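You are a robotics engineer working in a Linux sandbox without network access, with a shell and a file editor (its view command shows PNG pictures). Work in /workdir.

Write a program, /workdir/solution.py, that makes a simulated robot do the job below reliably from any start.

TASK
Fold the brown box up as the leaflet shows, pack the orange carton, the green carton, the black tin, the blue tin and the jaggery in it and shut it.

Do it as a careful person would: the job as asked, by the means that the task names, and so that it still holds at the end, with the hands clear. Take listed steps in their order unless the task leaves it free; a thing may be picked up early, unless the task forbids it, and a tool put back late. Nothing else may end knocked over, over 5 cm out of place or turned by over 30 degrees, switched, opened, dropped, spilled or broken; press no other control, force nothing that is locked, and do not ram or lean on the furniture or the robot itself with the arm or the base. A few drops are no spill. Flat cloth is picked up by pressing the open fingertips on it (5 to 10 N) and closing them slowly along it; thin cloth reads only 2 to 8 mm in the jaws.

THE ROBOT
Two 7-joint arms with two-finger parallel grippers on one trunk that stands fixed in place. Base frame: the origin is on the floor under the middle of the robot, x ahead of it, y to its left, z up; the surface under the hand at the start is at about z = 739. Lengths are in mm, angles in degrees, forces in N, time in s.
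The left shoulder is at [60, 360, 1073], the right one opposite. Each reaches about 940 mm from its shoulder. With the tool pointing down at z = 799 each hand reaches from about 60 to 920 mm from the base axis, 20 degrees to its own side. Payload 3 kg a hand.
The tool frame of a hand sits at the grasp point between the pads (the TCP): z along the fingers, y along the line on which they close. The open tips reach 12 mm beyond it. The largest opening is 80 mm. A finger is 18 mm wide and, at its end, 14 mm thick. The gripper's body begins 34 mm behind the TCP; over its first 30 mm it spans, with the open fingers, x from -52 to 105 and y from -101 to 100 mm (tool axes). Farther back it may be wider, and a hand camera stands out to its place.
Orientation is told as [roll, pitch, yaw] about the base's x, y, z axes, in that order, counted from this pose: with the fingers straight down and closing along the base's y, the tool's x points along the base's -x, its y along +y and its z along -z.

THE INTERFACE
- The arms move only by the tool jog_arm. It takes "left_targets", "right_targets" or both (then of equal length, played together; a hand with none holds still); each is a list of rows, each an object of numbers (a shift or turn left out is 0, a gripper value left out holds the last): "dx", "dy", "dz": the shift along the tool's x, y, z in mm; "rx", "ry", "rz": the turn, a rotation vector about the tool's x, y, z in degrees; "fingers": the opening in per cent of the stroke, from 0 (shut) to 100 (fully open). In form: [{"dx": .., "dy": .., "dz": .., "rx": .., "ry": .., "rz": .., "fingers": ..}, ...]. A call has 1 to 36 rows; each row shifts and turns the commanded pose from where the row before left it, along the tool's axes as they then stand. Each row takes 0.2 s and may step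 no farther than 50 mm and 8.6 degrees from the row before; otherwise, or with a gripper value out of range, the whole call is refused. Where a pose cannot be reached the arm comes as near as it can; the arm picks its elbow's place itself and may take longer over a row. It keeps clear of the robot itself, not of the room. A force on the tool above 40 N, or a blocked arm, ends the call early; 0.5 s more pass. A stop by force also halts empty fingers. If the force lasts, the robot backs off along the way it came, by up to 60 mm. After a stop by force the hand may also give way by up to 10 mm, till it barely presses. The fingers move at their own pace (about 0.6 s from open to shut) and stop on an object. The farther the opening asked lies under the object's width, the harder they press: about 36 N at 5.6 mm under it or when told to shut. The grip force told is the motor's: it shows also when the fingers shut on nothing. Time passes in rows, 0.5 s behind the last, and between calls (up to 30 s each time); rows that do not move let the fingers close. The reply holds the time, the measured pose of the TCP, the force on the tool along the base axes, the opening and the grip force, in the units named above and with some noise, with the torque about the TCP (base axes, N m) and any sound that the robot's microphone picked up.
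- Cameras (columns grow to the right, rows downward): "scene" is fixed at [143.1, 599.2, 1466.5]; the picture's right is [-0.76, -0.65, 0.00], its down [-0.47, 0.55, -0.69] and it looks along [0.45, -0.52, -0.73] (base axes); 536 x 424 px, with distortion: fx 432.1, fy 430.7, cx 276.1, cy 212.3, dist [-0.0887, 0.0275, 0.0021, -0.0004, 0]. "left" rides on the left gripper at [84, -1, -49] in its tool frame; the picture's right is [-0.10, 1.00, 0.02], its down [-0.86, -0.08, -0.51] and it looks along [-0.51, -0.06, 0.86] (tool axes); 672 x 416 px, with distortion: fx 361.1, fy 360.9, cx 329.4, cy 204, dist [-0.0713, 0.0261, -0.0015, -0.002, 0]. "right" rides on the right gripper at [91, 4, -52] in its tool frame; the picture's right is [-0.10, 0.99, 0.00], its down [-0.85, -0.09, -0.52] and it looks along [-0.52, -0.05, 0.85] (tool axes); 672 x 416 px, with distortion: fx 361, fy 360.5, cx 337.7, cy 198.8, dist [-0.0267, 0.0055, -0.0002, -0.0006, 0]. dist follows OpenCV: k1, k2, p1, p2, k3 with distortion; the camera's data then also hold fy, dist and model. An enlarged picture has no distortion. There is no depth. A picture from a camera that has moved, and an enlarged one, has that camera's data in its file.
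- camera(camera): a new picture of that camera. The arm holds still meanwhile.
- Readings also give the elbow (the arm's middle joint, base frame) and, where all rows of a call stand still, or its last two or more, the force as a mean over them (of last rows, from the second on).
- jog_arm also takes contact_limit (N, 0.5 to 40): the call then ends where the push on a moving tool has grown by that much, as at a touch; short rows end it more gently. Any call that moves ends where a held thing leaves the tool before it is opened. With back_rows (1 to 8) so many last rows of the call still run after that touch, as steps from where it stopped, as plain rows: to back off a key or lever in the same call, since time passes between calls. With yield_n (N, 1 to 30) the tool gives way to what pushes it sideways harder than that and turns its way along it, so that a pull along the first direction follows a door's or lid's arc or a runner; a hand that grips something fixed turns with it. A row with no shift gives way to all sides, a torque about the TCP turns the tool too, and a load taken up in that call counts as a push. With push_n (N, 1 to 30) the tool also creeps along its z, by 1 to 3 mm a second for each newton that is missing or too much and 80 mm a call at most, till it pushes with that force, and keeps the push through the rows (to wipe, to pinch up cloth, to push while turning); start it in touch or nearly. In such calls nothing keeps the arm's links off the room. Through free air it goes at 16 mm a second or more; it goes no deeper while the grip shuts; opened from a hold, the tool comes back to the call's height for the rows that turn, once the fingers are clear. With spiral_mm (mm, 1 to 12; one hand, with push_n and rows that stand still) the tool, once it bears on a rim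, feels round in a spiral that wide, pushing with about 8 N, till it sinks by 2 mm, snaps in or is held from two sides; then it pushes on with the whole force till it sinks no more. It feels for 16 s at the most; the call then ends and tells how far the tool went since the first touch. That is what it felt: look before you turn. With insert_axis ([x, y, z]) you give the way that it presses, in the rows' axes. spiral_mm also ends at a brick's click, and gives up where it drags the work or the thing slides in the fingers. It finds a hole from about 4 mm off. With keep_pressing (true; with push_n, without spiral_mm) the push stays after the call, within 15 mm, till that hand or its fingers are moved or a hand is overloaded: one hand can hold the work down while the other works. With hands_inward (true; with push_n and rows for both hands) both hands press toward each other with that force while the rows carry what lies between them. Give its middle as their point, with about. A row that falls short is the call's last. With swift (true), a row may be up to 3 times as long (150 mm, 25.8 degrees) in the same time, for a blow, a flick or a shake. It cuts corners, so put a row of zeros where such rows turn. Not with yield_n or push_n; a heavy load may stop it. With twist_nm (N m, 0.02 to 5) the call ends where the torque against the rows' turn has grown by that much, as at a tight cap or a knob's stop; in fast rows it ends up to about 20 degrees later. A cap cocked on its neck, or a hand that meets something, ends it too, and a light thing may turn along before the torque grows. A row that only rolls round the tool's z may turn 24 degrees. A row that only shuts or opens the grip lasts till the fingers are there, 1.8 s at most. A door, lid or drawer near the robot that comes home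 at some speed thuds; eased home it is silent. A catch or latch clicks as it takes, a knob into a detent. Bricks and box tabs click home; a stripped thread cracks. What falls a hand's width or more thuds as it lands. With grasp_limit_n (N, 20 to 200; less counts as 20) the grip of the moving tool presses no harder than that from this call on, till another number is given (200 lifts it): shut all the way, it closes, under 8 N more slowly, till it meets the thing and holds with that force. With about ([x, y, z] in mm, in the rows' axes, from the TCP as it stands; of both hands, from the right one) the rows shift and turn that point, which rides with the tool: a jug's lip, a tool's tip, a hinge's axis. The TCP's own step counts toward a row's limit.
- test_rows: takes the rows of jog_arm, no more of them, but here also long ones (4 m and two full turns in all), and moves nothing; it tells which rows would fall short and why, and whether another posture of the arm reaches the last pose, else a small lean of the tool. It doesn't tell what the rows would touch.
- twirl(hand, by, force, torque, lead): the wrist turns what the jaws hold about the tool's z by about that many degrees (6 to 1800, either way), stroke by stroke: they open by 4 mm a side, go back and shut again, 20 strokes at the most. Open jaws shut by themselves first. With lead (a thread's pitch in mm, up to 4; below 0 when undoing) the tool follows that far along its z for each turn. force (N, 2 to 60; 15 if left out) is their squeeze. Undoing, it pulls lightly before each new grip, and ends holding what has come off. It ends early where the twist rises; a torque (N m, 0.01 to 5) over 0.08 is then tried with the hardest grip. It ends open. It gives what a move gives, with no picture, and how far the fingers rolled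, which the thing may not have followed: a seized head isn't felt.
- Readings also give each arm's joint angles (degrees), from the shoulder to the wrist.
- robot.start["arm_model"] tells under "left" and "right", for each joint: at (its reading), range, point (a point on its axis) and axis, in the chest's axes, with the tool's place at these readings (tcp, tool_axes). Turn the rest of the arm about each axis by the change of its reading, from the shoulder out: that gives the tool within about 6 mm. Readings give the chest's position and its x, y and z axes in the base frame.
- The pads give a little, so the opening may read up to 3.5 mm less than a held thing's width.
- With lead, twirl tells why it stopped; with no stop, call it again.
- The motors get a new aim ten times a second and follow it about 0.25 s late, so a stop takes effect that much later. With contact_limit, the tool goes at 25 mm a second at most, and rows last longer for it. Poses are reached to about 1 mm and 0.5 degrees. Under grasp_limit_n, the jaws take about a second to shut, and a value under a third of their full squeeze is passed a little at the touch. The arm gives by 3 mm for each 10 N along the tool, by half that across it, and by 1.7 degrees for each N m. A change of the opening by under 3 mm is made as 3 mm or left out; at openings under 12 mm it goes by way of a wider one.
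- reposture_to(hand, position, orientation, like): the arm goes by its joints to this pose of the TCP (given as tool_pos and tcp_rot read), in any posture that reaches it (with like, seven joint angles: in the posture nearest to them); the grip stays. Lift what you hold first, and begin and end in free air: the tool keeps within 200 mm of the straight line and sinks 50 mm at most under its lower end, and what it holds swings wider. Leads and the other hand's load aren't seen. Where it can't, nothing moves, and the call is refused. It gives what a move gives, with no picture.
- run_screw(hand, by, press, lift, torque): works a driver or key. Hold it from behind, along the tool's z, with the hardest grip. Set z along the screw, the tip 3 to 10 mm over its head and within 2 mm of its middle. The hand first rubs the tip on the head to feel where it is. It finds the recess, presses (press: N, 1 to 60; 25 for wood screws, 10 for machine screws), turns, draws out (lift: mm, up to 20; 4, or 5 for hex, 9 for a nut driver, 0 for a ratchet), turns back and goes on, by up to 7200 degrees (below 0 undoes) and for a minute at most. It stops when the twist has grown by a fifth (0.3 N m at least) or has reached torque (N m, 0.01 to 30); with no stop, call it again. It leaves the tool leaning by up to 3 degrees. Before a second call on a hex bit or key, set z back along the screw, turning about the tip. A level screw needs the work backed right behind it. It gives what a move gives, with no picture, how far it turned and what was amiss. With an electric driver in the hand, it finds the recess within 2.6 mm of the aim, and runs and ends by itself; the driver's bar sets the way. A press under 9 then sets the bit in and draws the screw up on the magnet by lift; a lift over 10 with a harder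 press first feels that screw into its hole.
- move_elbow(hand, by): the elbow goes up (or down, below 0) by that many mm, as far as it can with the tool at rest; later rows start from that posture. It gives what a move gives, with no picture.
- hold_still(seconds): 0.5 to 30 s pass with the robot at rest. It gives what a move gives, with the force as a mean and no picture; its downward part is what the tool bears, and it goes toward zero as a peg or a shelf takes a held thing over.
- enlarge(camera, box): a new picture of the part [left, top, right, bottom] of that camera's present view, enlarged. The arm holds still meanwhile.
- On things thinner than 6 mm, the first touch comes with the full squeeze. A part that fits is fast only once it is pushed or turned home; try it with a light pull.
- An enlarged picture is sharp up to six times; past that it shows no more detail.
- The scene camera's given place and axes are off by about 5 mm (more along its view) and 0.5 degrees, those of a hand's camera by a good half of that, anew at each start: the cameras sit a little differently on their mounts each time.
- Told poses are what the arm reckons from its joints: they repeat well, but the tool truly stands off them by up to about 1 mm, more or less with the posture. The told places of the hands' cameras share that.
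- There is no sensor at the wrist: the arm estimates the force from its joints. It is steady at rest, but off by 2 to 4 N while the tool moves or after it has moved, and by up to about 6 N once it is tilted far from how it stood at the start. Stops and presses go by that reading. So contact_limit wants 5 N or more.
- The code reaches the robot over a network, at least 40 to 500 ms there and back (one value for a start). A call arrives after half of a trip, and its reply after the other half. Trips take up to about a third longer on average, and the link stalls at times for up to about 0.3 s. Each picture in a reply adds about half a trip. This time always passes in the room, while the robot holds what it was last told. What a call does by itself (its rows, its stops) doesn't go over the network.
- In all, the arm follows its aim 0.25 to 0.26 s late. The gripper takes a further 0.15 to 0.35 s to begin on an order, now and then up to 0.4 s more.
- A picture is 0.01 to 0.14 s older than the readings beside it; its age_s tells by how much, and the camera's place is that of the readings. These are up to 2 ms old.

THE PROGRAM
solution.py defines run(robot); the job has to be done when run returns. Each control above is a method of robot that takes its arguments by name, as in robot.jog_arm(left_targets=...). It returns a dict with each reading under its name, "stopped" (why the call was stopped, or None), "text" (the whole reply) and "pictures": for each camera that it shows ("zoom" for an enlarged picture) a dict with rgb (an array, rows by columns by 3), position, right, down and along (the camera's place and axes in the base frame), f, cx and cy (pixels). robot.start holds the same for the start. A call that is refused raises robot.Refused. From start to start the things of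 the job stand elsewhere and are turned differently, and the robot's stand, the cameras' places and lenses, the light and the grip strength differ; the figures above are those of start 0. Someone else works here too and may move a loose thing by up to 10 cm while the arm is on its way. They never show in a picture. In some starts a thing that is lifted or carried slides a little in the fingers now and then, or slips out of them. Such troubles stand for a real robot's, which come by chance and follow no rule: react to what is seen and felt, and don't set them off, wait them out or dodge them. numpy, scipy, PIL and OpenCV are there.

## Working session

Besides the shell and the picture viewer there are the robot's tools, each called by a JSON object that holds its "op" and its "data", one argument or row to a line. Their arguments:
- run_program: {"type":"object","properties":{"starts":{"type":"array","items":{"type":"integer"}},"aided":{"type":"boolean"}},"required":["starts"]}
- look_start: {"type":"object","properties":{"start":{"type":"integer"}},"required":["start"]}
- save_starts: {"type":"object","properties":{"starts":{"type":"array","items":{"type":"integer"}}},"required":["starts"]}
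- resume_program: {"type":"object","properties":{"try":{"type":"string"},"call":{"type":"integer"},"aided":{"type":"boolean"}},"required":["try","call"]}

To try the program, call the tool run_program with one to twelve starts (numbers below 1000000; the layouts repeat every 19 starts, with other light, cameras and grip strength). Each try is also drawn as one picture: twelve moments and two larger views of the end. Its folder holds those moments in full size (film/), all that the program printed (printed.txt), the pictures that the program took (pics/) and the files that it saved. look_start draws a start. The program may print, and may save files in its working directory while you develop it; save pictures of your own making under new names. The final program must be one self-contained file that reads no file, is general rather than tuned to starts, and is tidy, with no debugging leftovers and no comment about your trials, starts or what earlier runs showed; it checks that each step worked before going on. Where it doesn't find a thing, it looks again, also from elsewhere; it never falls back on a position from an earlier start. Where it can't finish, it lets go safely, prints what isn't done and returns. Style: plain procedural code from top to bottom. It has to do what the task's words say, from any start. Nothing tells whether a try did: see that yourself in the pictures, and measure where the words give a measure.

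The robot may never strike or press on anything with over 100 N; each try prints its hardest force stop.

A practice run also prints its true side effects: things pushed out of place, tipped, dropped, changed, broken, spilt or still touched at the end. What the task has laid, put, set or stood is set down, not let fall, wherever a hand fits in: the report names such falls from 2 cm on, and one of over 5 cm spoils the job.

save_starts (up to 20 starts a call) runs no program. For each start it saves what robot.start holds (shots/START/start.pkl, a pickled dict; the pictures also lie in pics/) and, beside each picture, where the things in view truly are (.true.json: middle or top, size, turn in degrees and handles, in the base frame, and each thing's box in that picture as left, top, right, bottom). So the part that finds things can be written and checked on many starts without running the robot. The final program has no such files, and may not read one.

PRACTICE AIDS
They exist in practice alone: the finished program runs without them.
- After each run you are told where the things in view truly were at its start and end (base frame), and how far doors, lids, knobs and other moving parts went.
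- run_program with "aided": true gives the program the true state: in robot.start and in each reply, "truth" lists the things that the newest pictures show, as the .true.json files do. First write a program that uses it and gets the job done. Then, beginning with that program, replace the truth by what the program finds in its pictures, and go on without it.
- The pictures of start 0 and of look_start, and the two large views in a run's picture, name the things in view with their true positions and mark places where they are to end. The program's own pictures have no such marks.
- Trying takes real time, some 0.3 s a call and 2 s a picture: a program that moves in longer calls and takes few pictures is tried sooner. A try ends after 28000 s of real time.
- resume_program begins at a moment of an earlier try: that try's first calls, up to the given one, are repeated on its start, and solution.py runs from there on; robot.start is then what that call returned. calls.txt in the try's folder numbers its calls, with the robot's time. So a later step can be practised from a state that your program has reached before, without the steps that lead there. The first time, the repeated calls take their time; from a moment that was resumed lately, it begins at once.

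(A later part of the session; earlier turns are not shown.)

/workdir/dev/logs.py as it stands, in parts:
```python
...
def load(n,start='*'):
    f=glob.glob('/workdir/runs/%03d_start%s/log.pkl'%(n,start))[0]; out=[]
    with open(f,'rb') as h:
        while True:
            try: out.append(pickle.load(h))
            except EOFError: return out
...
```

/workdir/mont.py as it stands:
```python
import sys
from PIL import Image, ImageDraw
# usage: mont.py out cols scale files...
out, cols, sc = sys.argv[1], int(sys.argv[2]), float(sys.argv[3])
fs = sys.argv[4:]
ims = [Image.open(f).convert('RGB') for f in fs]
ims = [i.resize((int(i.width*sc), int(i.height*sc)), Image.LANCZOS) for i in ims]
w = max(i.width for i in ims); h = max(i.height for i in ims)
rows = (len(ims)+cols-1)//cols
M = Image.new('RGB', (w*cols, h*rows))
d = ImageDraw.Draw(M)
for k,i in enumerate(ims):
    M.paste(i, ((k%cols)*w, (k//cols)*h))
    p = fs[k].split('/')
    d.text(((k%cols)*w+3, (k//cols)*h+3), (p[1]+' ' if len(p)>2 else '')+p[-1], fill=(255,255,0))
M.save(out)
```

{"op": "run_program", "data": {
  "starts": [100,83,89,82,76,77,78,79],
  "aided": true
}}

```text
start 100: the program ran to its end; ended at 924 s after 484 calls; force stops 0; side effects: none; picture: runs/093_start100/film.png
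truly, at the start (base frame, mm): brown box middle [405.0, 227.0, 744.0], turned -55.0 degrees; orange carton middle [591.0, -13.0, 761.0], turned -137.0 degrees; brown box inside top [406.0, 228.0, 745.0], turned -55.0 degrees; green carton middle [488.0, 5.0, 761.0], turned -163.0 degrees; black tin middle [492.0, -72.0, 761.0], turned 141.0 degrees; blue tin middle [605.0, -114.0, 761.0], turned -65.0 degrees; jaggery middle [570.0, -170.0, 761.0], turned 2.0 degrees; brown box lid middle [570.0, 345.0, 744.0], turned to 0.0 degrees (shut 90.0, open 0.0); brown box back wall middle [490.0, 287.0, 744.0], turned to -0.0 degrees (shut 90.0, open 0.0); brown box right lid wing middle [634.0, 260.0, 744.0], turned to 0.0 degrees (shut 90.0, open 0.0); brown box right back ear middle [557.0, 192.0, 744.0], turned to 0.0 degrees (shut 90.0, open 0.0); brown box left lid wing middle [511.0, 433.0, 744.0], turned to 0.0 degrees (shut 90.0, open 0.0); brown box lid flap middle [647.0, 399.0, 744.0], turned to 0.0 degrees (shut 90.0, open 0.0); brown box left back ear middle [422.0, 382.0, 744.0], turned to 0.0 degrees (shut 90.0, open 0.0); brown box right side middle [472.0, 132.0, 744.0], turned to 0.0 degrees (shut 90.0, open 0.0); remedy board middle [552.0, -88.0, 747.0], turned 2.0 degrees
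truly, at the end (base frame, mm): brown box left lid wing middle [425.0, 294.0, 774.0], turned to 94.2 degrees (shut 90.0, open 0.0); brown box right lid wing middle [464.0, 128.0, 774.0], turned to 96.1 degrees (shut 90.0, open 0.0); brown box left side middle [420.0, 299.0, 769.0], turned to 90.9 degrees (shut 90.0, open 0.0); brown box right side middle [462.0, 121.0, 769.0], turned to 90.5 degrees (shut 90.0, open 0.0); brown box lid middle [448.0, 212.0, 793.0], turned to 92.9 degrees (shut 90.0, open 0.0); brown box back wall middle [519.0, 228.0, 769.0], turned to 87.5 degrees (shut 90.0, open 0.0); brown box wall top middle [367.0, 193.0, 794.0], turned to 83.7 degrees (shut 90.0, open 0.0); brown box lid flap middle [375.0, 195.0, 772.0], turned to 86.8 degrees (shut 90.0, open 0.0); brown box inner wall middle [370.0, 194.0, 770.0], turned to 95.4 degrees (shut 90.0, open 0.0); brown box front wall middle [363.0, 192.0, 769.0], turned to 89.5 degrees (shut 90.0, open 0.0); remedy board middle [552.0, -88.0, 747.0], turned 2.0 degrees
truly, parts that move: brown box lid turns from 90 (shut) to 0 (open) degrees: 0 at the start, 0 to 92.9 on the way, 92.9 at the end; brown box back wall turns from 90 (shut) to 0 (open) degrees: -0 at the start, -16.6 to 90.6 on the way, 87.5 at the end; brown box right lid wing turns from 90 (shut) to 0 (open) degrees: 0 at the start, 0 to 162.3 on the way, 96.1 at the end; brown box right back ear turns from 90 (shut) to 0 (open) degrees: 0 at the start, -53.5 to 159.5 on the way, 89.5 at the end; brown box left lid wing turns from 90 (shut) to 0 (open) degrees: 0 at the start, -1.4 to 165 on the way, 94.2 at the end; brown box lid flap turns from 90 (shut) to 0 (open) degrees: 0 at the start, 0 to 111 on the way, 86.8 at the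 end; brown box left back ear turns from 90 (shut) to 0 (open) degrees: 0 at the start, -64.9 to 158.9 on the way, 89.5 at the end; brown box right side turns from 90 (shut) to 0 (open) degrees: 0 at the start, 0 to 153.2 on the way, 90.5 at the end
The box is folded, packed and shut.

start 83: the program ran to its end; ended at 1077 s after 529 calls; force stops 0; side effects: none; picture: runs/093_start83/film.png
truly, at the start (base frame, mm): brown box middle [591.0, 204.0, 743.0], turned -131.0 degrees; orange carton middle [540.0, -14.0, 759.0], turned 35.0 degrees; brown box inside top [592.0, 203.0, 745.0], turned -131.0 degrees; green carton middle [502.0, -117.0, 759.0], turned -95.0 degrees; black tin middle [608.0, -76.0, 759.0], turned -3.0 degrees; blue tin middle [563.0, -151.0, 759.0], turned -91.0 degrees; jaggery middle [640.0, -197.0, 759.0], turned -54.0 degrees; brown box front wall middle [512.0, 273.0, 743.0], turned to -0.0 degrees (shut 90.0, open 0.0); brown box wall top middle [491.0, 292.0, 743.0], turned to -0.0 degrees (shut 90.0, open 0.0); brown box inner wall middle [470.0, 310.0, 743.0], turned to -0.0 degrees (shut 90.0, open 0.0); yellow towel middle [381.0, -411.0, 762.0], its own corners [[377.0, -523.0, 743.0], [439.0, -481.0, 756.0], [358.0, -276.0, 743.0], [392.0, -491.0, 785.0]], 18% lying open; remedy board middle [583.0, -128.0, 745.0], turned 50.0 degrees; brown box left front ear middle [588.0, 361.0, 743.0], turned to -0.0 degrees (shut 90.0, open 0.0); brown box left side middle [668.0, 292.0, 743.0], turned to 0.0 degrees (shut 90.0, open 0.0); brown box right front ear middle [435.0, 186.0, 743.0], turned to -0.0 degrees (shut 90.0, open 0.0); brown box right side middle [514.0, 117.0, 743.0], turned to 0.0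 degrees (shut 90.0, open 0.0)
truly, at the end (base frame, mm): brown box left lid wing middle [548.0, 284.0, 773.0], turned to 91.5 degrees (shut 90.0, open 0.0); brown box right lid wing middle [558.0, 113.0, 773.0], turned to 98.0 degrees (shut 90.0, open 0.0); brown box left side middle [544.0, 289.0, 768.0], turned to 90.0 degrees (shut 90.0, open 0.0); brown box right side middle [554.0, 106.0, 768.0], turned to 90.8 degrees (shut 90.0, open 0.0); brown box lid middle [556.0, 198.0, 792.0], turned to 93.0 degrees (shut 90.0, open 0.0); brown box back wall middle [629.0, 202.0, 768.0], turned to 87.5 degrees (shut 90.0, open 0.0); brown box wall top middle [473.0, 193.0, 794.0], turned to 84.4 degrees (shut 90.0, open 0.0); brown box lid flap middle [482.0, 194.0, 771.0], turned to 86.7 degrees (shut 90.0, open 0.0); brown box inner wall middle [477.0, 193.0, 769.0], turned to 94.8 degrees (shut 90.0, open 0.0); brown box front wall middle [470.0, 193.0, 768.0], turned to 89.5 degrees (shut 90.0, open 0.0); remedy board middle [581.0, -119.0, 745.0], turned 49.0 degrees
truly, parts that move: brown box front wall turns from 90 (shut) to 0 (open) degrees: -0 at the start, -0.1 to 90.6 on the way, 89.5 at the end; brown box wall top turns from 90 (shut) to 0 (open) degrees: -0 at the start, -0.2 to 98.3 on the way, 84.4 at the end; brown box inner wall turns from 90 (shut) to 0 (open) degrees: -0 at the start, -0 to 109.1 on the way, 94.8 at the end; brown box left front ear turns from 90 (shut) to 0 (open) degrees: -0 at the start, -64.5 to 154.4 on the way, 89.6 at the end; brown box left side turns from 90 (shut) to 0 (open) degrees: 0 at the start, 0 to 156.5 on the way, 90 at the end; brown box right front ear turns from 90 (shut) to 0 (open) degrees: -0 at the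 start, -52.6 to 154.8 on the way, 89.6 at the end; brown box right side turns from 90 (shut) to 0 (open) degrees: 0 at the start, 0 to 152.9 on the way, 90.8 at the end; brown box right back ear turns from 90 (shut) to 0 (open) degrees: 0 at the start, -52.6 to 159.9 on the way, 89.5 at the end
The box is folded, packed and shut.

start 89: the program ran to its end; ended at 1181 s after 584 calls; force stops 0; side effects: none; picture: runs/093_start89/film.png
truly, at the start (base frame, mm): brown box middle [605.0, 253.0, 733.0], turned 56.0 degrees; orange carton middle [835.0, -233.0, 750.0], turned 84.0 degrees; brown box inside top [604.0, 254.0, 735.0], turned 56.0 degrees; green carton middle [713.0, -264.0, 750.0], turned 114.0 degrees; black tin middle [813.0, -123.0, 750.0], turned 73.0 degrees; blue tin middle [703.0, -188.0, 750.0], turned 149.0 degrees; jaggery middle [738.0, -74.0, 750.0], turned 44.0 degrees; brown box left back ear middle [454.0, 214.0, 733.0], turned to 0.0 degrees (shut 90.0, open 0.0); brown box left lid wing middle [375.0, 280.0, 733.0], turned to 0.0 degrees (shut 90.0, open 0.0); brown box back wall middle [519.0, 311.0, 733.0], turned to -0.0 degrees (shut 90.0, open 0.0); brown box left side middle [540.0, 156.0, 733.0], turned to 0.0 degrees (shut 90.0, open 0.0); brown box lid middle [437.0, 366.0, 733.0], turned to -0.0 degrees (shut 90.0, open 0.0); brown box lid flap middle [358.0, 419.0, 733.0], turned to -0.0 degrees (shut 90.0, open 0.0); brown box left front ear middle [627.0, 97.0, 733.0], turned to -0.0 degrees (shut 90.0, open 0.0); brown box right back ear middle [584.0, 407.0, 733.0], turned to 0.0 degrees (shut 90.0, open 0.0); brown box right lid wing middle [493.0, 456.0, 733.0], turned to 0.0 degrees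 (shut 90.0, open 0.0)
truly, at the end (base frame, mm): brown box middle [523.0, 178.0, 733.0], turned -78.0 degrees; brown box left lid wing middle [508.0, 263.0, 774.0], turned to 92.2 degrees (shut 90.0, open 0.0); brown box right lid wing middle [544.0, 96.0, 774.0], turned to 98.9 degrees (shut 90.0, open 0.0); brown box left side middle [504.0, 268.0, 758.0], turned to 88.8 degrees (shut 90.0, open 0.0); brown box right side middle [543.0, 89.0, 758.0], turned to 90.6 degrees (shut 90.0, open 0.0); brown box lid middle [531.0, 180.0, 793.0], turned to 85.7 degrees (shut 90.0, open 0.0); brown box back wall middle [602.0, 195.0, 758.0], turned to 86.9 degrees (shut 90.0, open 0.0); brown box lid flap middle [458.0, 164.0, 782.0], turned to 91.5 degrees (shut 90.0, open 0.0); brown box wall top middle [449.0, 162.0, 784.0], turned to 83.3 degrees (shut 90.0, open 0.0); brown box inner wall middle [453.0, 162.0, 759.0], turned to 95.9 degrees (shut 90.0, open 0.0); brown box front wall middle [446.0, 161.0, 758.0], turned to 89.5 degrees (shut 90.0, open 0.0); remedy board middle [754.0, -169.0, 736.0], turned -163.0 degrees
truly, parts that move: brown box left back ear turns from 90 (shut) to 0 (open) degrees: 0 at the start, -59.6 to 159.5 on the way, 89.3 at the end; brown box left lid wing turns from 90 (shut) to 0 (open) degrees: 0 at the start, -0.3 to 165.8 on the way, 92.2 at the end; brown box back wall turns from 90 (shut) to 0 (open) degrees: -0 at the start, -2 to 90.6 on the way, 86.9 at the end; brown box left side turns from 90 (shut) to 0 (open) degrees: 0 at the start, 0 to 155 on the way, 88.8 at the end; brown box lid turns from 90 (shut) to 0 (open) degrees: -0 at the start, -0.4 to 85.9 on the way, 85.7 at the end; brown box lid flap turns from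 90 (shut) to 0 (open) degrees: -0 at the start, -0 to 113.5 on the way, 91.5 at the end; brown box left front ear turns from 90 (shut) to 0 (open) degrees: -0 at the start, -59.6 to 155 on the way, 89.7 at the end; brown box right back ear turns from 90 (shut) to 0 (open) degrees: 0 at the start, -53.2 to 159.2 on the way, 89.4 at the end
Not done: shutting (the lid will not stay shut).

start 82: the program ran to its end; ended at 1165 s after 516 calls; force stops 1, the hardest at 40 N; side effects: none; picture: runs/093_start82/film.png
truly, at the start (base frame, mm): brown box middle [588.0, 180.0, 733.0], turned -26.0 degrees; orange carton middle [783.0, -147.0, 751.0], turned -25.0 degrees; brown box inside top [589.0, 181.0, 735.0], turned -26.0 degrees; green carton middle [682.0, -98.0, 751.0], turned 89.0 degrees; black tin middle [744.0, -213.0, 750.0], turned -128.0 degrees; blue tin middle [638.0, -166.0, 750.0], turned -64.0 degrees; jaggery middle [634.0, -265.0, 750.0], turned -178.0 degrees; brown box left side middle [483.0, 231.0, 733.0], turned to 0.0 degrees (shut 90.0, open 0.0); brown box left back ear middle [529.0, 324.0, 733.0], turned to 0.0 degrees (shut 90.0, open 0.0); brown box back wall middle [634.0, 273.0, 733.0], turned to -0.0 degrees (shut 90.0, open 0.0); brown box left front ear middle [437.0, 137.0, 733.0], turned to -0.0 degrees (shut 90.0, open 0.0); brown box front wall middle [542.0, 86.0, 733.0], turned to -0.0 degrees (shut 90.0, open 0.0); brown box left lid wing middle [584.0, 412.0, 733.0], turned to 0.0 degrees (shut 90.0, open 0.0); brown box lid middle [678.0, 362.0, 733.0], turned to 0.0 degrees (shut 90.0, open 0.0); brown box wall top middle [530.0, 61.0, 733.0], turned to -0.0 degrees (shut 90.0, open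 0.0); brown box right side middle [693.0, 128.0, 733.0], turned to 0.0 degrees (shut 90.0, open 0.0)
truly, at the end (base frame, mm): brown box middle [480.0, 150.0, 733.0], turned -76.0 degrees; orange carton middle [493.0, 211.0, 745.0], turned 14.0 degrees; green carton middle [520.0, 105.0, 745.0], turned 14.0 degrees; brown box right lid wing middle [504.0, 69.0, 764.0], turned to 95.5 degrees (shut 90.0, open 0.0); brown box left lid wing middle [463.0, 235.0, 764.0], turned to 92.4 degrees (shut 90.0, open 0.0); brown box right side middle [502.0, 62.0, 758.0], turned to 90.8 degrees (shut 90.0, open 0.0); brown box left side middle [458.0, 239.0, 758.0], turned to 90.4 degrees (shut 90.0, open 0.0); brown box right back ear middle [569.0, 107.0, 758.0], turned to 89.5 degrees (shut 90.0, open 0.0); brown box left back ear middle [539.0, 230.0, 758.0], turned to 89.5 degrees (shut 90.0, open 0.0); brown box lid middle [487.0, 152.0, 783.0], turned to 92.8 degrees (shut 90.0, open 0.0); brown box back wall middle [558.0, 170.0, 758.0], turned to 87.5 degrees (shut 90.0, open 0.0); brown box wall top middle [406.0, 132.0, 784.0], turned to 81.3 degrees (shut 90.0, open 0.0); brown box left front ear middle [391.0, 193.0, 758.0], turned to 89.6 degrees (shut 90.0, open 0.0); brown box lid flap middle [414.0, 134.0, 762.0], turned to 86.9 degrees (shut 90.0, open 0.0); brown box inner wall middle [410.0, 133.0, 760.0], turned to 97.8 degrees (shut 90.0, open 0.0); brown box front wall middle [403.0, 132.0, 758.0], turned to 89.5 degrees (shut 90.0, open 0.0)
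truly, parts that move: brown box left side turns from 90 (shut) to 0 (open) degrees: 0 at the start, 0 to 156.2 on the way, 90.4 at the end; brown box left back ear turns from 90 (shut) to 0 (open) degrees: 0 at the start, -63.5 to 157.8 on the way, 89.5 at the end; brown box back wall turns from 90 (shut) to 0 (open) degrees: -0 at the start, -2 to 90.6 on the way, 87.5 at the end; brown box left front ear turns from 90 (shut) to 0 (open) degrees: -0 at the start, -63.5 to 155.2 on the way, 89.6 at the end; brown box front wall turns from 90 (shut) to 0 (open) degrees: -0 at the start, -0 to 90.6 on the way, 89.5 at the end; brown box left lid wing turns from 90 (shut) to 0 (open) degrees: 0 at the start, -0.3 to 163.8 on the way, 92.4 at the end; brown box lid turns from 90 (shut) to 0 (open) degrees: 0 at the start, 0 to 92.8 on the way, 92.8 at the end; brown box wall top turns from 90 (shut) to 0 (open) degrees: -0 at the start, -0.1 to 98.3 on the way, 81.3 at the end
  40 STOP in row 4 (left hand): the force on the tool passed its limit at 40 
  retry crease_right_side stopped in row 4 (left hand): the force on the tool passed its limit at 40 N (the readings
41 trouble: l(-113.9,15.0,15.4)F(3,-1,1)g69.5 r(113.1,15.8,17.2)F(0,-1,-0)g74.9 box(-0,2,2)y-0t0
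  62 amiss {'right side': 0}
The box is folded, packed and shut.

start 76: the program ran to its end; ended at 1085 s after 523 calls; force stops 0; side effects: none; picture: runs/093_start76/film.png
truly, at the start (base frame, mm): brown box middle [442.0, 171.0, 740.0], turned -88.0 degrees; orange carton middle [556.0, -305.0, 756.0], turned 149.0 degrees; brown box inside top [444.0, 171.0, 742.0], turned -88.0 degrees; green carton middle [654.0, -326.0, 756.0], turned 97.0 degrees; black tin middle [674.0, -228.0, 757.0], turned -113.0 degrees; blue tin middle [581.0, -179.0, 757.0], turned -148.0 degrees; jaggery middle [655.0, -110.0, 758.0], turned 79.0 degrees; brown box right side middle [446.0, 54.0, 740.0], turned to -0.0 degrees (shut 90.0, open 0.0); brown box right front ear middle [341.0, 51.0, 740.0], turned to -0.0 degrees (shut 90.0, open 0.0); brown box front wall middle [338.0, 167.0, 740.0], turned to -0.0 degrees (shut 90.0, open 0.0); remedy board middle [626.0, -215.0, 743.0], turned 171.0 degrees; brown box right back ear middle [550.0, 58.0, 740.0], turned to 0.0 degrees (shut 90.0, open 0.0); brown box wall top middle [310.0, 166.0, 740.0], turned to -0.0 degrees (shut 90.0, open 0.0); brown box inner wall middle [282.0, 166.0, 740.0], turned to -0.0 degrees (shut 90.0, open 0.0); brown box back wall middle [546.0, 174.0, 740.0], turned to -0.0 degrees (shut 90.0, open 0.0); yellow towel middle [450.0, -536.0, 759.0], its own corners [[475.0, -644.0, 740.0], [523.0, -588.0, 753.0], [392.0, -411.0, 740.0], [481.0, -609.0, 782.0]], 18% lying open
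truly, at the end (base frame, mm): brown box right lid wing middle [488.0, 70.0, 770.0], turned to 98.2 degrees (shut 90.0, open 0.0); brown box left lid wing middle [446.0, 234.0, 770.0], turned to 94.8 degrees (shut 90.0, open 0.0); brown box right side middle [486.0, 62.0, 765.0], turned to 90.5 degrees (shut 90.0, open 0.0); brown box left side middle [441.0, 239.0, 765.0], turned to 90.9 degrees (shut 90.0, open 0.0); brown box lid middle [470.0, 152.0, 789.0], turned to 93.5 degrees (shut 90.0, open 0.0); brown box back wall middle [541.0, 170.0, 765.0], turned to 87.6 degrees (shut 90.0, open 0.0); brown box wall top middle [390.0, 131.0, 791.0], turned to 84.4 degrees (shut 90.0, open 0.0); brown box lid flap middle [398.0, 133.0, 767.0], turned to 86.2 degrees (shut 90.0, open 0.0); brown box inner wall middle [393.0, 132.0, 766.0], turned to 94.7 degrees (shut 90.0, open 0.0); brown box front wall middle [386.0, 131.0, 765.0], turned to 89.5 degrees (shut 90.0, open 0.0); remedy board middle [626.0, -215.0, 743.0], turned 171.0 degrees
truly, parts that move: brown box right side turns from 90 (shut) to 0 (open) degrees: -0 at the start, -0 to 154.6 on the way, 90.5 at the end; brown box right front ear turns from 90 (shut) to 0 (open) degrees: -0 at the start, -58.5 to 153.2 on the way, 89.6 at the end; brown box front wall turns from 90 (shut) to 0 (open) degrees: -0 at the start, -0.3 to 90.6 on the way, 89.5 at the end; brown box right back ear turns from 90 (shut) to 0 (open) degrees: 0 at the start, -58.5 to 159.4 on the way, 89.5 at the end; brown box wall top turns from 90 (shut) to 0 (open) degrees: -0 at the start, -0 to 98.2 on the way, 84.4 at the end; brown box inner wall turns from 90 (shut) to 0 (open) degrees: -0 at the start, -0 to 109.8 on the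 way, 94.7 at the end; brown box back wall turns from 90 (shut) to 0 (open) degrees: -0 at the start, -2 to 90.6 on the way, 87.6 at the end; brown box left side turns from 90 (shut) to 0 (open) degrees: -0 at the start, -0 to 155.4 on the way, 90.9 at the end
  304 amiss {'right lid wing': 89}
The box is folded, packed and shut.

start 77: the program ran to its end; ended at 966 s after 499 calls; force stops 0; side effects: none; picture: runs/093_start77/film.png
truly, at the start (base frame, mm): brown box middle [561.0, 181.0, 751.0], turned -73.0 degrees; orange carton middle [575.0, -97.0, 767.0], turned -64.0 degrees; brown box inside top [563.0, 182.0, 752.0], turned -73.0 degrees; green carton middle [588.0, -197.0, 767.0], turned -120.0 degrees; black tin middle [635.0, -75.0, 766.0], turned -160.0 degrees; blue tin middle [648.0, -207.0, 766.0], turned -49.0 degrees; jaggery middle [737.0, -114.0, 767.0], turned -108.0 degrees; brown box back wall middle [661.0, 212.0, 751.0], turned to -0.0 degrees (shut 90.0, open 0.0); brown box left back ear middle [627.0, 323.0, 751.0], turned to 0.0 degrees (shut 90.0, open 0.0); brown box left side middle [527.0, 293.0, 751.0], turned to 0.0 degrees (shut 90.0, open 0.0); brown box right back ear middle [695.0, 100.0, 751.0], turned to 0.0 degrees (shut 90.0, open 0.0); brown box lid middle [756.0, 241.0, 751.0], turned to 0.0 degrees (shut 90.0, open 0.0); brown box right side middle [595.0, 70.0, 751.0], turned to 0.0 degrees (shut 90.0, open 0.0); brown box left lid wing middle [728.0, 343.0, 751.0], turned to 0.0 degrees (shut 90.0, open 0.0); brown box front wall middle [462.0, 151.0, 751.0], turned to -0.0 degrees (shut 90.0, open 0.0); brown box right lid wing middle [790.0, 140.0, 751.0], turned to 0.0 degrees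 (shut 90.0, open 0.0)
truly, at the end (base frame, mm): brown box right lid wing middle [500.0, 65.0, 781.0], turned to 96.0 degrees (shut 90.0, open 0.0); brown box right side middle [498.0, 58.0, 776.0], turned to 90.5 degrees (shut 90.0, open 0.0); brown box left lid wing middle [454.0, 229.0, 781.0], turned to 94.3 degrees (shut 90.0, open 0.0); brown box lid middle [480.0, 148.0, 800.0], turned to 93.1 degrees (shut 90.0, open 0.0); brown box left side middle [448.0, 233.0, 776.0], turned to 90.5 degrees (shut 90.0, open 0.0); brown box back wall middle [550.0, 167.0, 776.0], turned to 87.5 degrees (shut 90.0, open 0.0); brown box wall top middle [400.0, 125.0, 801.0], turned to 85.2 degrees (shut 90.0, open 0.0); brown box lid flap middle [408.0, 127.0, 778.0], turned to 86.6 degrees (shut 90.0, open 0.0); brown box inner wall middle [404.0, 126.0, 777.0], turned to 94.0 degrees (shut 90.0, open 0.0); brown box front wall middle [397.0, 124.0, 776.0], turned to 89.4 degrees (shut 90.0, open 0.0); remedy board middle [653.0, -140.0, 753.0], turned 97.0 degrees
truly, parts that move: brown box back wall turns from 90 (shut) to 0 (open) degrees: -0 at the start, -2 to 90.6 on the way, 87.5 at the end; brown box left back ear turns from 90 (shut) to 0 (open) degrees: 0 at the start, -60.1 to 158.4 on the way, 89.5 at the end; brown box left side turns from 90 (shut) to 0 (open) degrees: 0 at the start, 0 to 155.1 on the way, 90.5 at the end; brown box right back ear turns from 90 (shut) to 0 (open) degrees: 0 at the start, -62.6 to 157.4 on the way, 89.5 at the end; brown box lid turns from 90 (shut) to 0 (open) degrees: 0 at the start, -0.1 to 93.1 on the way, 93.1 at the end; brown box right side turns from 90 (shut) to 0 (open) degrees: 0 at the start, 0 to 155.9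 on the way, 90.5 at the end; brown box left lid wing turns from 90 (shut) to 0 (open) degrees: 0 at the start, -0.5 to 165.6 on the way, 94.3 at the end; brown box front wall turns from 90 (shut) to 0 (open) degrees: -0 at the start, -0 to 90.7 on the way, 89.4 at the end
The box is folded, packed and shut.

start 78: the program ran to its end; ended at 1038 s after 493 calls; force stops 0; side effects: none; picture: runs/093_start78/film.png
truly, at the start (base frame, mm): brown box middle [522.0, 116.0, 735.0], turned 7.0 degrees; orange carton middle [603.0, -233.0, 751.0], turned 98.0 degrees; brown box inside top [521.0, 117.0, 737.0], turned 7.0 degrees; green carton middle [572.0, -313.0, 751.0], turned 141.0 degrees; black tin middle [509.0, -203.0, 752.0], turned -42.0 degrees; blue tin middle [471.0, -303.0, 752.0], turned 80.0 degrees; jaggery middle [417.0, -244.0, 752.0], turned 31.0 degrees; brown box back wall middle [510.0, 219.0, 735.0], turned to -0.0 degrees (shut 90.0, open 0.0); brown box right side middle [638.0, 129.0, 735.0], turned to 0.0 degrees (shut 90.0, open 0.0); brown box front wall middle [533.0, 12.0, 735.0], turned to -0.0 degrees (shut 90.0, open 0.0); brown box left side middle [406.0, 103.0, 735.0], turned to 0.0 degrees (shut 90.0, open 0.0); remedy board middle [503.0, -267.0, 738.0], turned -96.0 degrees; brown box wall top middle [537.0, -16.0, 735.0], turned to -0.0 degrees (shut 90.0, open 0.0); brown box right back ear middle [626.0, 232.0, 735.0], turned to 0.0 degrees (shut 90.0, open 0.0); brown box left back ear middle [394.0, 206.0, 735.0], turned to 0.0 degrees (shut 90.0, open 0.0); brown box right front ear middle [649.0, 25.0, 735.0], turned to -0.0 degrees (shut 90.0, open 0.0)
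truly, at the end (base frame, mm): brown box right lid wing middle [499.0, 69.0, 765.0], turned to 96.7 degrees (shut 90.0, open 0.0); brown box left lid wing middle [452.0, 234.0, 765.0], turned to 93.0 degrees (shut 90.0, open 0.0); brown box right side middle [496.0, 62.0, 760.0], turned to 90.5 degrees (shut 90.0, open 0.0); brown box left side middle [447.0, 238.0, 760.0], turned to 90.7 degrees (shut 90.0, open 0.0); brown box lid middle [479.0, 152.0, 784.0], turned to 93.0 degrees (shut 90.0, open 0.0); brown box back wall middle [549.0, 172.0, 760.0], turned to 87.5 degrees (shut 90.0, open 0.0); brown box wall top middle [399.0, 129.0, 786.0], turned to 83.3 degrees (shut 90.0, open 0.0); brown box lid flap middle [406.0, 132.0, 763.0], turned to 86.7 degrees (shut 90.0, open 0.0); brown box inner wall middle [402.0, 130.0, 761.0], turned to 95.8 degrees (shut 90.0, open 0.0); brown box front wall middle [395.0, 128.0, 760.0], turned to 89.5 degrees (shut 90.0, open 0.0); remedy board middle [503.0, -267.0, 738.0], turned -96.0 degrees
truly, parts that move: brown box back wall turns from 90 (shut) to 0 (open) degrees: -0 at the start, -2.1 to 90.6 on the way, 87.5 at the end; brown box right side turns from 90 (shut) to 0 (open) degrees: 0 at the start, 0 to 154.7 on the way, 90.5 at the end; brown box front wall turns from 90 (shut) to 0 (open) degrees: -0 at the start, -0 to 90.6 on the way, 89.5 at the end; brown box left side turns from 90 (shut) to 0 (open) degrees: 0 at the start, 0 to 155.5 on the way, 90.7 at the end; brown box wall top turns from 90 (shut) to 0 (open) degrees: -0 at the start, -0.2 to 98.4 on the way, 83.3 at the end; brown box right back ear turns from 90 (shut) to 0 (open) degrees: 0 at the start, -58.7 to 157.5 on the way, 89.5 at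 the end; brown box left back ear turns from 90 (shut) to 0 (open) degrees: 0 at the start, -61.5 to 157.9 on the way, 89.5 at the end; brown box right front ear turns from 90 (shut) to 0 (open) degrees: -0 at the start, -58.7 to 153.7 on the way, 89.6 at the end
The box is folded, packed and shut.

start 79: the program ran to its end; ended at 973 s after 500 calls; force stops 0; side effects: none; picture: runs/093_start79/film.png
truly, at the start (base frame, mm): brown box middle [477.0, 68.0, 736.0], turned -133.0 degrees; orange carton middle [476.0, -433.0, 751.0], turned -104.0 degrees; brown box inside top [478.0, 66.0, 737.0], turned -133.0 degrees; green carton middle [417.0, -345.0, 751.0], turned -74.0 degrees; black tin middle [530.0, -296.0, 752.0], turned -3.0 degrees; blue tin middle [548.0, -412.0, 752.0], turned -145.0 degrees; jaggery middle [622.0, -304.0, 752.0], turned 9.0 degrees; remedy board middle [524.0, -361.0, 738.0], turned 114.0 degrees; brown box right back ear middle [473.0, -88.0, 736.0], turned to 0.0 degrees (shut 90.0, open 0.0); brown box back wall middle [553.0, -4.0, 736.0], turned to -0.0 degrees (shut 90.0, open 0.0); brown box right side middle [397.0, -18.0, 736.0], turned to 0.0 degrees (shut 90.0, open 0.0); brown box right lid wing middle [555.0, -151.0, 736.0], turned to 0.0 degrees (shut 90.0, open 0.0); brown box lid middle [625.0, -71.0, 736.0], turned to 0.0 degrees (shut 90.0, open 0.0); yellow towel middle [321.0, -627.0, 755.0], its own corners [[336.0, -737.0, 735.0], [389.0, -686.0, 749.0], [276.0, -497.0, 735.0], [345.0, -703.0, 777.0]], 18% lying open; brown box left back ear middle [632.0, 82.0, 736.0], turned to 0.0 degrees (shut 90.0, open 0.0); brown box front wall middle [401.0, 139.0, 736.0], turned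 to -0.0 degrees (shut 90.0, open 0.0)
truly, at the end (base frame, mm): brown box right lid wing middle [486.0, 71.0, 765.0], turned to 96.4 degrees (shut 90.0, open 0.0); brown box left lid wing middle [452.0, 238.0, 765.0], turned to 94.9 degrees (shut 90.0, open 0.0); brown box right side middle [484.0, 64.0, 761.0], turned to 90.6 degrees (shut 90.0, open 0.0); brown box left side middle [447.0, 243.0, 761.0], turned to 90.6 degrees (shut 90.0, open 0.0); brown box lid middle [472.0, 155.0, 784.0], turned to 93.5 degrees (shut 90.0, open 0.0); brown box back wall middle [544.0, 169.0, 761.0], turned to 87.6 degrees (shut 90.0, open 0.0); brown box wall top middle [391.0, 138.0, 786.0], turned to 83.7 degrees (shut 90.0, open 0.0); brown box lid flap middle [399.0, 140.0, 762.0], turned to 86.2 degrees (shut 90.0, open 0.0); brown box inner wall middle [394.0, 139.0, 762.0], turned to 95.4 degrees (shut 90.0, open 0.0); brown box front wall middle [387.0, 137.0, 761.0], turned to 89.5 degrees (shut 90.0, open 0.0); remedy leaflet middle [925.0, 53.0, 867.0], turned -92.0 degrees
truly, parts that move: brown box right back ear turns from 90 (shut) to 0 (open) degrees: 0 at the start, -61.7 to 160.2 on the way, 89.5 at the end; brown box back wall turns from 90 (shut) to 0 (open) degrees: -0 at the start, -1.9 to 90.6 on the way, 87.6 at the end; brown box right side turns from 90 (shut) to 0 (open) degrees: 0 at the start, 0 to 155.6 on the way, 90.6 at the end; brown box right lid wing turns from 90 (shut) to 0 (open) degrees: 0 at the start, 0 to 162.9 on the way, 96.4 at the end; brown box lid turns from 90 (shut) to 0 (open) degrees: 0 at the start, -0.2 to 93.5 on the way, 93.5 at the end; brown box left back ear turns from 90 (shut) to 0 (open) degrees: 0 at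 the start, -59.3 to 158.9 on the way, 89.5 at the end; brown box front wall turns from 90 (shut) to 0 (open) degrees: -0 at the start, -0.1 to 90.8 on the way, 89.5 at the end; brown box left front ear turns from 90 (shut) to 0 (open) degrees: -0 at the start, -59.3 to 156.1 on the way, 89.6 at the end
The box is folded, packed and shut.
```

```bash
cd /workdir && tail -n 42 runs/093_start89/notes.txt | cut -c1-330; ls runs/093_start89/pics | tail -n 70 | grep png | tr '\n' ' '
```

```text
  13 STOP in row 8 (left hand): the force on the tool changed by as much as w
24 t49 box 562,216,1 m0.94 err -0,-1,0,-0
33 t69 box 555,201,-23 m0.93 err -1,-1,0,-0
42 t94 box 532,172,-79 m0.94 err -1,-0,0,0
53 t113 box 532,172,-79 m0.97 err -1,-0,0,0
73 t159 box 533,171,-79 m0.97 err -1,-1,0,-0 RS=12
92 t199 box 533,171,-79 m0.97 err -0,-1,0,-0 RS=17 LS=17
111 t242 box 533,172,-79 m0.94 err -1,-0,0,-0 RS=90 RFE=-28 RBE=-28
130 t286 box 535,172,-79 m0.89 err -0,-0,0,-0 LS=92 LFE=-32 LBE=-33
152 t336 box 534,171,-79 m0.90 err -1,-0,0,-0 LS=85 LFE=91
172 t382 box 536,171,-79 m0.91 err 0,-1,0,-0 RS=83 RFE=92
187 t413 box 536,171,-79 m0.88 err 0,0,0,-0 FW=20
  202 heard: click, click
216 t485 box 535,171,-80 m0.89 err -0,-1,0,0 FW=89 WT=82 IW=84/96
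236 t533 box 534,171,-80 m0.88 err -1,-0,0,0 RBE=94
258 t582 box 534,169,-80 m0.88 err -1,-1,0,0 LBE=95
  282 STOP in row 28 (right hand): the held thing left the tool; the commanded
315 t742 box 526,164,-80 m0.86 err -0,-1,0,-0 BW=41 LW=93 RW=95 FL=49
[w 0.87 0.48 0.35] 325 bla (332,233) m0.87 e-2,0,-1;[w 0.88 0.48 0.36] 329 bla (332,234) m0.88 e-1,0,0; 341 bla (-32,-33) m0.82 e1,1,-4;[w 0.86 0.44 0.34] 350 bla (-58,-33) m0.76 e1,1,-4
[w 0.83 0.43 0.33] 354 blu (378,113) m0.72 e-2,-1,-0;[w 0.87 0.49 0.34] 358 blu (378,115) m0.62 e0,-1,0;  366 STOP in row 6 (right hand): the force on the tool changed by as much as 
 370 blu (32,-33) m0.75 e2,0,-4;[w 0.85 0.50 0.31] 379 blu (59,-33) m0.73 e2,-0,-4
[w 0.86 0.49 0.32] 383 ora (443,239) m0.77 e1,1,-2;[w 0.85 0.51 0.34] 387 ora (427,227) m0.00 e32,-68,2; 389 ora (363,206) m0.48 e0,-9,-1;[w 0.85 0.51 0.34] 393 ora (356,207) m0.85 e0,-1,-1;  401 STOP in row 6 (right hand): the force on the tool changed by as much as 
 405 ora (-31,37) m0.82 e-2,0,-1;[w 0.82 0.50 0.33] 414 ora (-53,40) m0.79 e1,0,-0
[w 0.78 0.52 0.33] 418 ora (-54,37) m0.70 e-2,0,-1
  420 STOP in row 5 (right hand): the force on the tool changed by as much as 
 422 ora (-56,40) m0.80 e2,0,-1
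[w 0.36 0.26 0.72]431 t902 box 525,176,-79 m0.86 err -0,-1,0,-0
 434 ora (-44,37) m0.71 e-1,0,-0; 445 ora (-32,30) m0.85 e-0,1,-1;[w 0.54 0.36 0.40]454 t933 box 525,180,-78 m0.85 err -0,-1,0,-0
 462 ora (-54,30) m0.84 e1,0,-1
[w 0.82 0.41 0.31] 466 gre (472,94) m0.84 e-1,1,-0;[w 0.83 0.50 0.33] 470 gre (471,94) m0.78 e-1,2,-1; 482 gre (33,29) m0.86 e-2,-1,-0;[w 0.81 0.49 0.33] 491 gre (55,33) m0.84 e1,1,-0
[w 0.83 0.49 0.31] 495 jag (292,157) m0.93 e-1,0,0;[w 0.84 0.49 0.31] 499 jag (292,157) m0.92 e-1,0,1;  507 STOP in row 6 (right hand): the force on the tool changed by as much as 
 511 jag (4,-1) m0.83 e-1,-1,1;[w 0.84 0.43 0.28]520 t1029 box 524,181,-78 m0.86 err -1,-0,0,-0 BW=39 LID=-1
560 t1121 box 523,177,-78 m0.77 err -1,-1,0,0 RBE=97/89 LBE=80/89 BW=87 FL=65/92 LID=86
  563 STOP in row 12 (right hand): the force on the tool changed by as much as
571 t1148 box 523,178,-78 m0.74 err -1,-0,0,0 RBE=97/89 LBE=80/89 BW=87 FL=65/92 LID=87
  574 STOP in row 12 (right hand): the force on the tool changed by as much as
582 t1174 box 523,178,-77 m0.77 err -0,-0,0,1 RBE=97/89 LBE=80/89 BW=86 FL=65/92 LID=87
457_left.png 465_right.png 467_left.png 469_right.png 473_right.png 475_left.png 481_left.png 482_right.png 485_right.png 496_right.png 499_left.png 505_left.png 506_right.png 514_right.png 516_left.png 518_right.png 520_left.png 522_right.png 535_right.png 537_left.png 544_right.png 546_left.png 548_right.png 550_left.png 552_right.png 564_right.png 566_left.png 573_left.png 574_right.png 614_left.png 615_right.png 626_left.png 627_right.png 637_left.png 638_right.png 
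```

View /workdir/runs/093_start89/film.png

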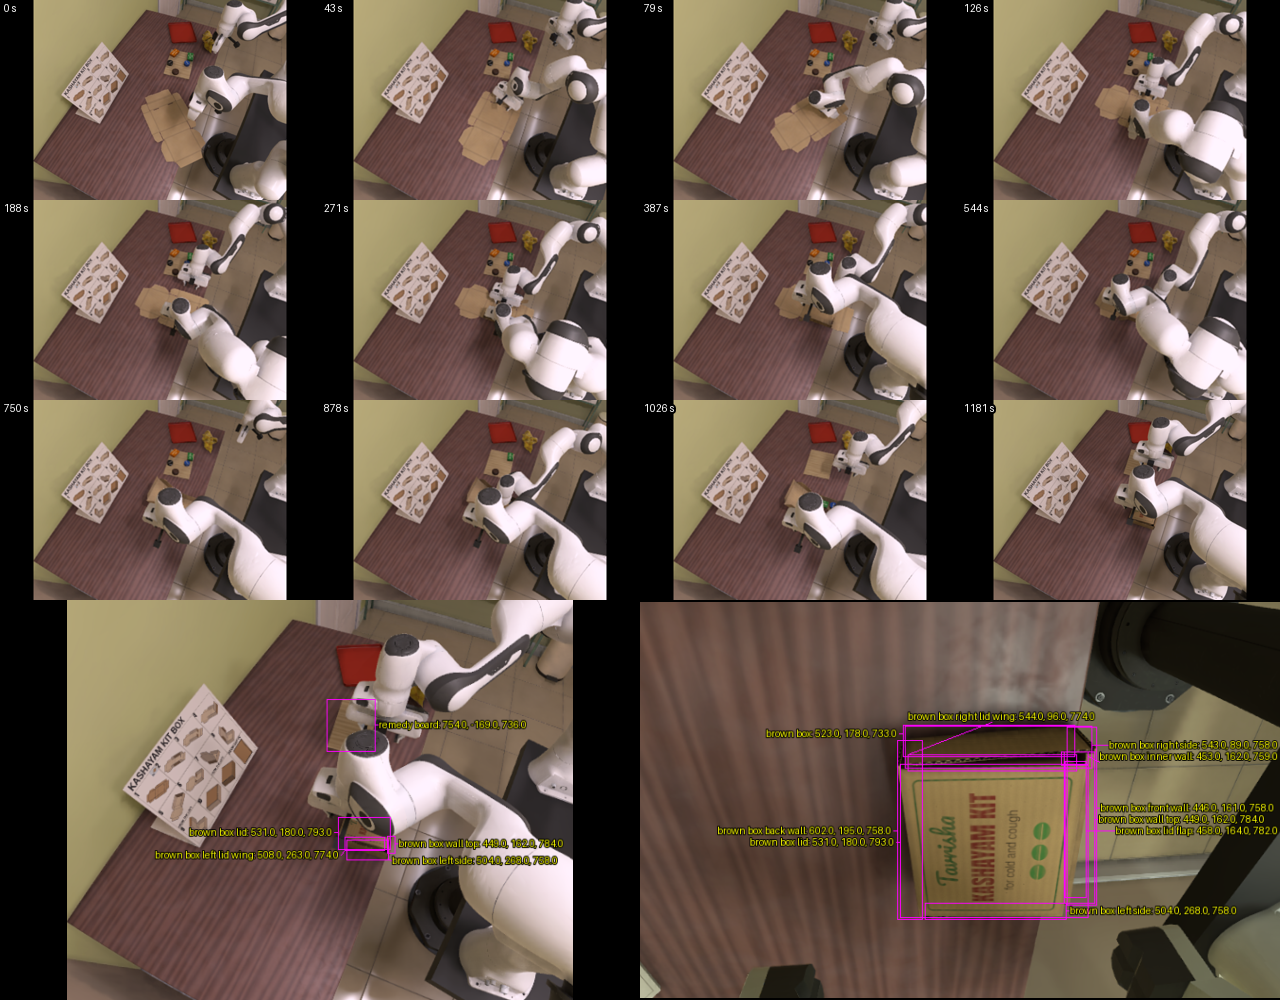

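```bash
cd /workdir && cat > /tmp/t.py <<'E'
import pickle, numpy as np, sys
np.set_printoptions(precision=0, suppress=True, linewidth=200)
f=open(sys.argv[1]+'/log.pkl','rb'); L=[]
while True:
    try: L.append(pickle.load(f))
    except EOFError: break
def rz(a):
    a=np.radians(a); return np.array([[np.cos(a),-np.sin(a),0],[np.sin(a),np.cos(a),0],[0,0,1]])
T={}; last={}
lo,hi=int(sys.argv[2]),int(sys.argv[3])
for i,r in enumerate(L,1):
    for t in r.get('truth') or []: T[t['name']]=t
    if lo<=i<=hi and 'brown box' in T:
        b=T['brown box']; s=''
        for t in r.get('truth') or []:
            if t['name'] in ('orange carton','green carton','black tin','blue tin','jaggery'):
                p=(np.array(t['centre'])-b['centre'])@rz(b['yaw'])
                v='%s(%d,%d,%d)y%dt%d'%(t['name'][:3],*np.round(p),(t['yaw']-b['yaw'])%180,t.get('tilt',0))
                if last.get(t['name'])!=v and p[0]<150: s+=' '+v
                last[t['name']]=v
        if len(sys.argv)>4 and 'right_tool_pos' in r:
            s+=' R%s F%s g%.0f'%((np.array(r['right_tool_pos'])-b['centre'])@rz(b['yaw']), np.array(r['right_ft_force'])@rz(b['yaw']), r['right_opening'])
        if s: print(i,'box',np.round(b['centre'][:2]),s)
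E
python /tmp/t.py runs/093_start89 340 530; python /tmp/t.py runs/093_start89 394 424 1
```

```text
341 box [526. 165.]  bla(-30,-34,12)y153t0
350 box [526. 166.]  bla(-56,-34,12)y152t0
370 box [526. 166.]  blu(33,-35,12)y179t0
379 box [526. 165.]  bla(-57,-34,12)y152t0 blu(59,-36,12)y1t0
405 box [526. 167.]  ora(-28,38,12)y90t0 bla(-55,-34,12)y152t0 blu(61,-35,12)y1t0
414 box [526. 167.]  ora(-50,38,12)y90t0 bla(-56,-34,12)y152t0 blu(60,-35,12)y1t0
422 box [525. 177.]  ora(-43,38,12)y88t0 bla(-50,-34,12)y151t0 blu(66,-36,12)y0t0
445 box [525. 181.]  ora(-26,29,12)y88t0
462 box [525. 182.]  ora(-52,28,12)y90t0 blu(67,-37,12)y0t0
482 box [525. 182.]  gre(35,30,12)y90t0
491 box [525. 181.]  ora(-53,29,12)y90t0 gre(57,31,12)y90t0 bla(-51,-33,12)y151t0 blu(66,-36,12)y0t0
511 box [525. 181.]  jag(4,-1,13)y34t0
394 box [526. 165.]  R[362. 204.  49.] F[-1. -1.  2.] g55
395 box [526. 165.]  R[362. 203.  27.] F[-1. -1.  0.] g55
396 box [526. 165.]  R[362. 203.  27.] F[-1. -1.  0.] g42
397 box [526. 165.]  R[362. 203.  58.] F[-1. -1. -2.] g42
398 box [526. 165.]  R[171.  28.  83.] F[ 0. -1.  0.] g42
399 box [526. 165.]  R[-31.  30.  83.] F[-2.  0. -1.] g42
400 box [526. 165.]  R[-31.  30.  46.] F[-1. -1. -0.] g42
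401 box [526. 165.]  R[-32.  29.  27.] F[-1.  1.  1.] g42
402 box [526. 165.]  R[-31.  30.  27.] F[-1.  0.  1.] g50
403 box [526. 165.]  R[-30.  30.  49.] F[-2. -1. -1.] g50
404 box [526. 165.]  R[-29.  44. 169.] F[-1. -1. -1.] g0
405 box [526. 167.]  ora(-28,38,12)y90t0 bla(-55,-34,12)y152t0 blu(61,-35,12)y1t0
406 box [526. 167.]  R[-27.  44. 169.] F[-1. -1. -1.] g0
408 box [526. 167.]  R[ 15.  36. 107.] F[-1. -0.  0.] g0
409 box [526. 167.]  R[15. 37. 42.] F[-1. -1.  1.] g0
410 box [526. 167.]  R[14. 36. 21.] F[-1.  0. -0.] g0
411 box [526. 167.]  R[-16.  37.  21.] F[-0. -1.  0.] g0
412 box [526. 167.]  R[-11.  37.  50.] F[-2. -2. -1.] g0
413 box [526. 167.]  R[-37.  35. 168.] F[-0. -1. -1.] g0
414 box [526. 167.]  ora(-50,38,12)y90t0 bla(-56,-34,12)y152t0 blu(60,-35,12)y1t0
415 box [526. 167.]  R[-37.  35. 168.] F[-0. -1. -1.] g0
417 box [526. 167.]  R[-49.  40.  69.] F[-1.  0. -0.] g56
419 box [526. 167.]  R[-49.  38.  42.] F[-2. -0. -0.] g56
420 box [526. 167.]  R[-49.  39.  30.] F[-1. -1. -0.] g56
421 box [526. 167.]  R[-38.  35. 170.] F[-1.  0. -0.] g0
422 box [525. 177.]  ora(-43,38,12)y88t0 bla(-50,-34,12)y151t0 blu(66,-36,12)y0t0
423 box [525. 177.]  R[-28.  35. 170.] F[-1.  0. -0.] g0
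```

```bash
cd /workdir && python mont.py /tmp/m.png 3 0.62 runs/093_start89/pics/{465_right,469_right,473_right,485_right,514_right,564_right}.png
```

```text
(no output)
```

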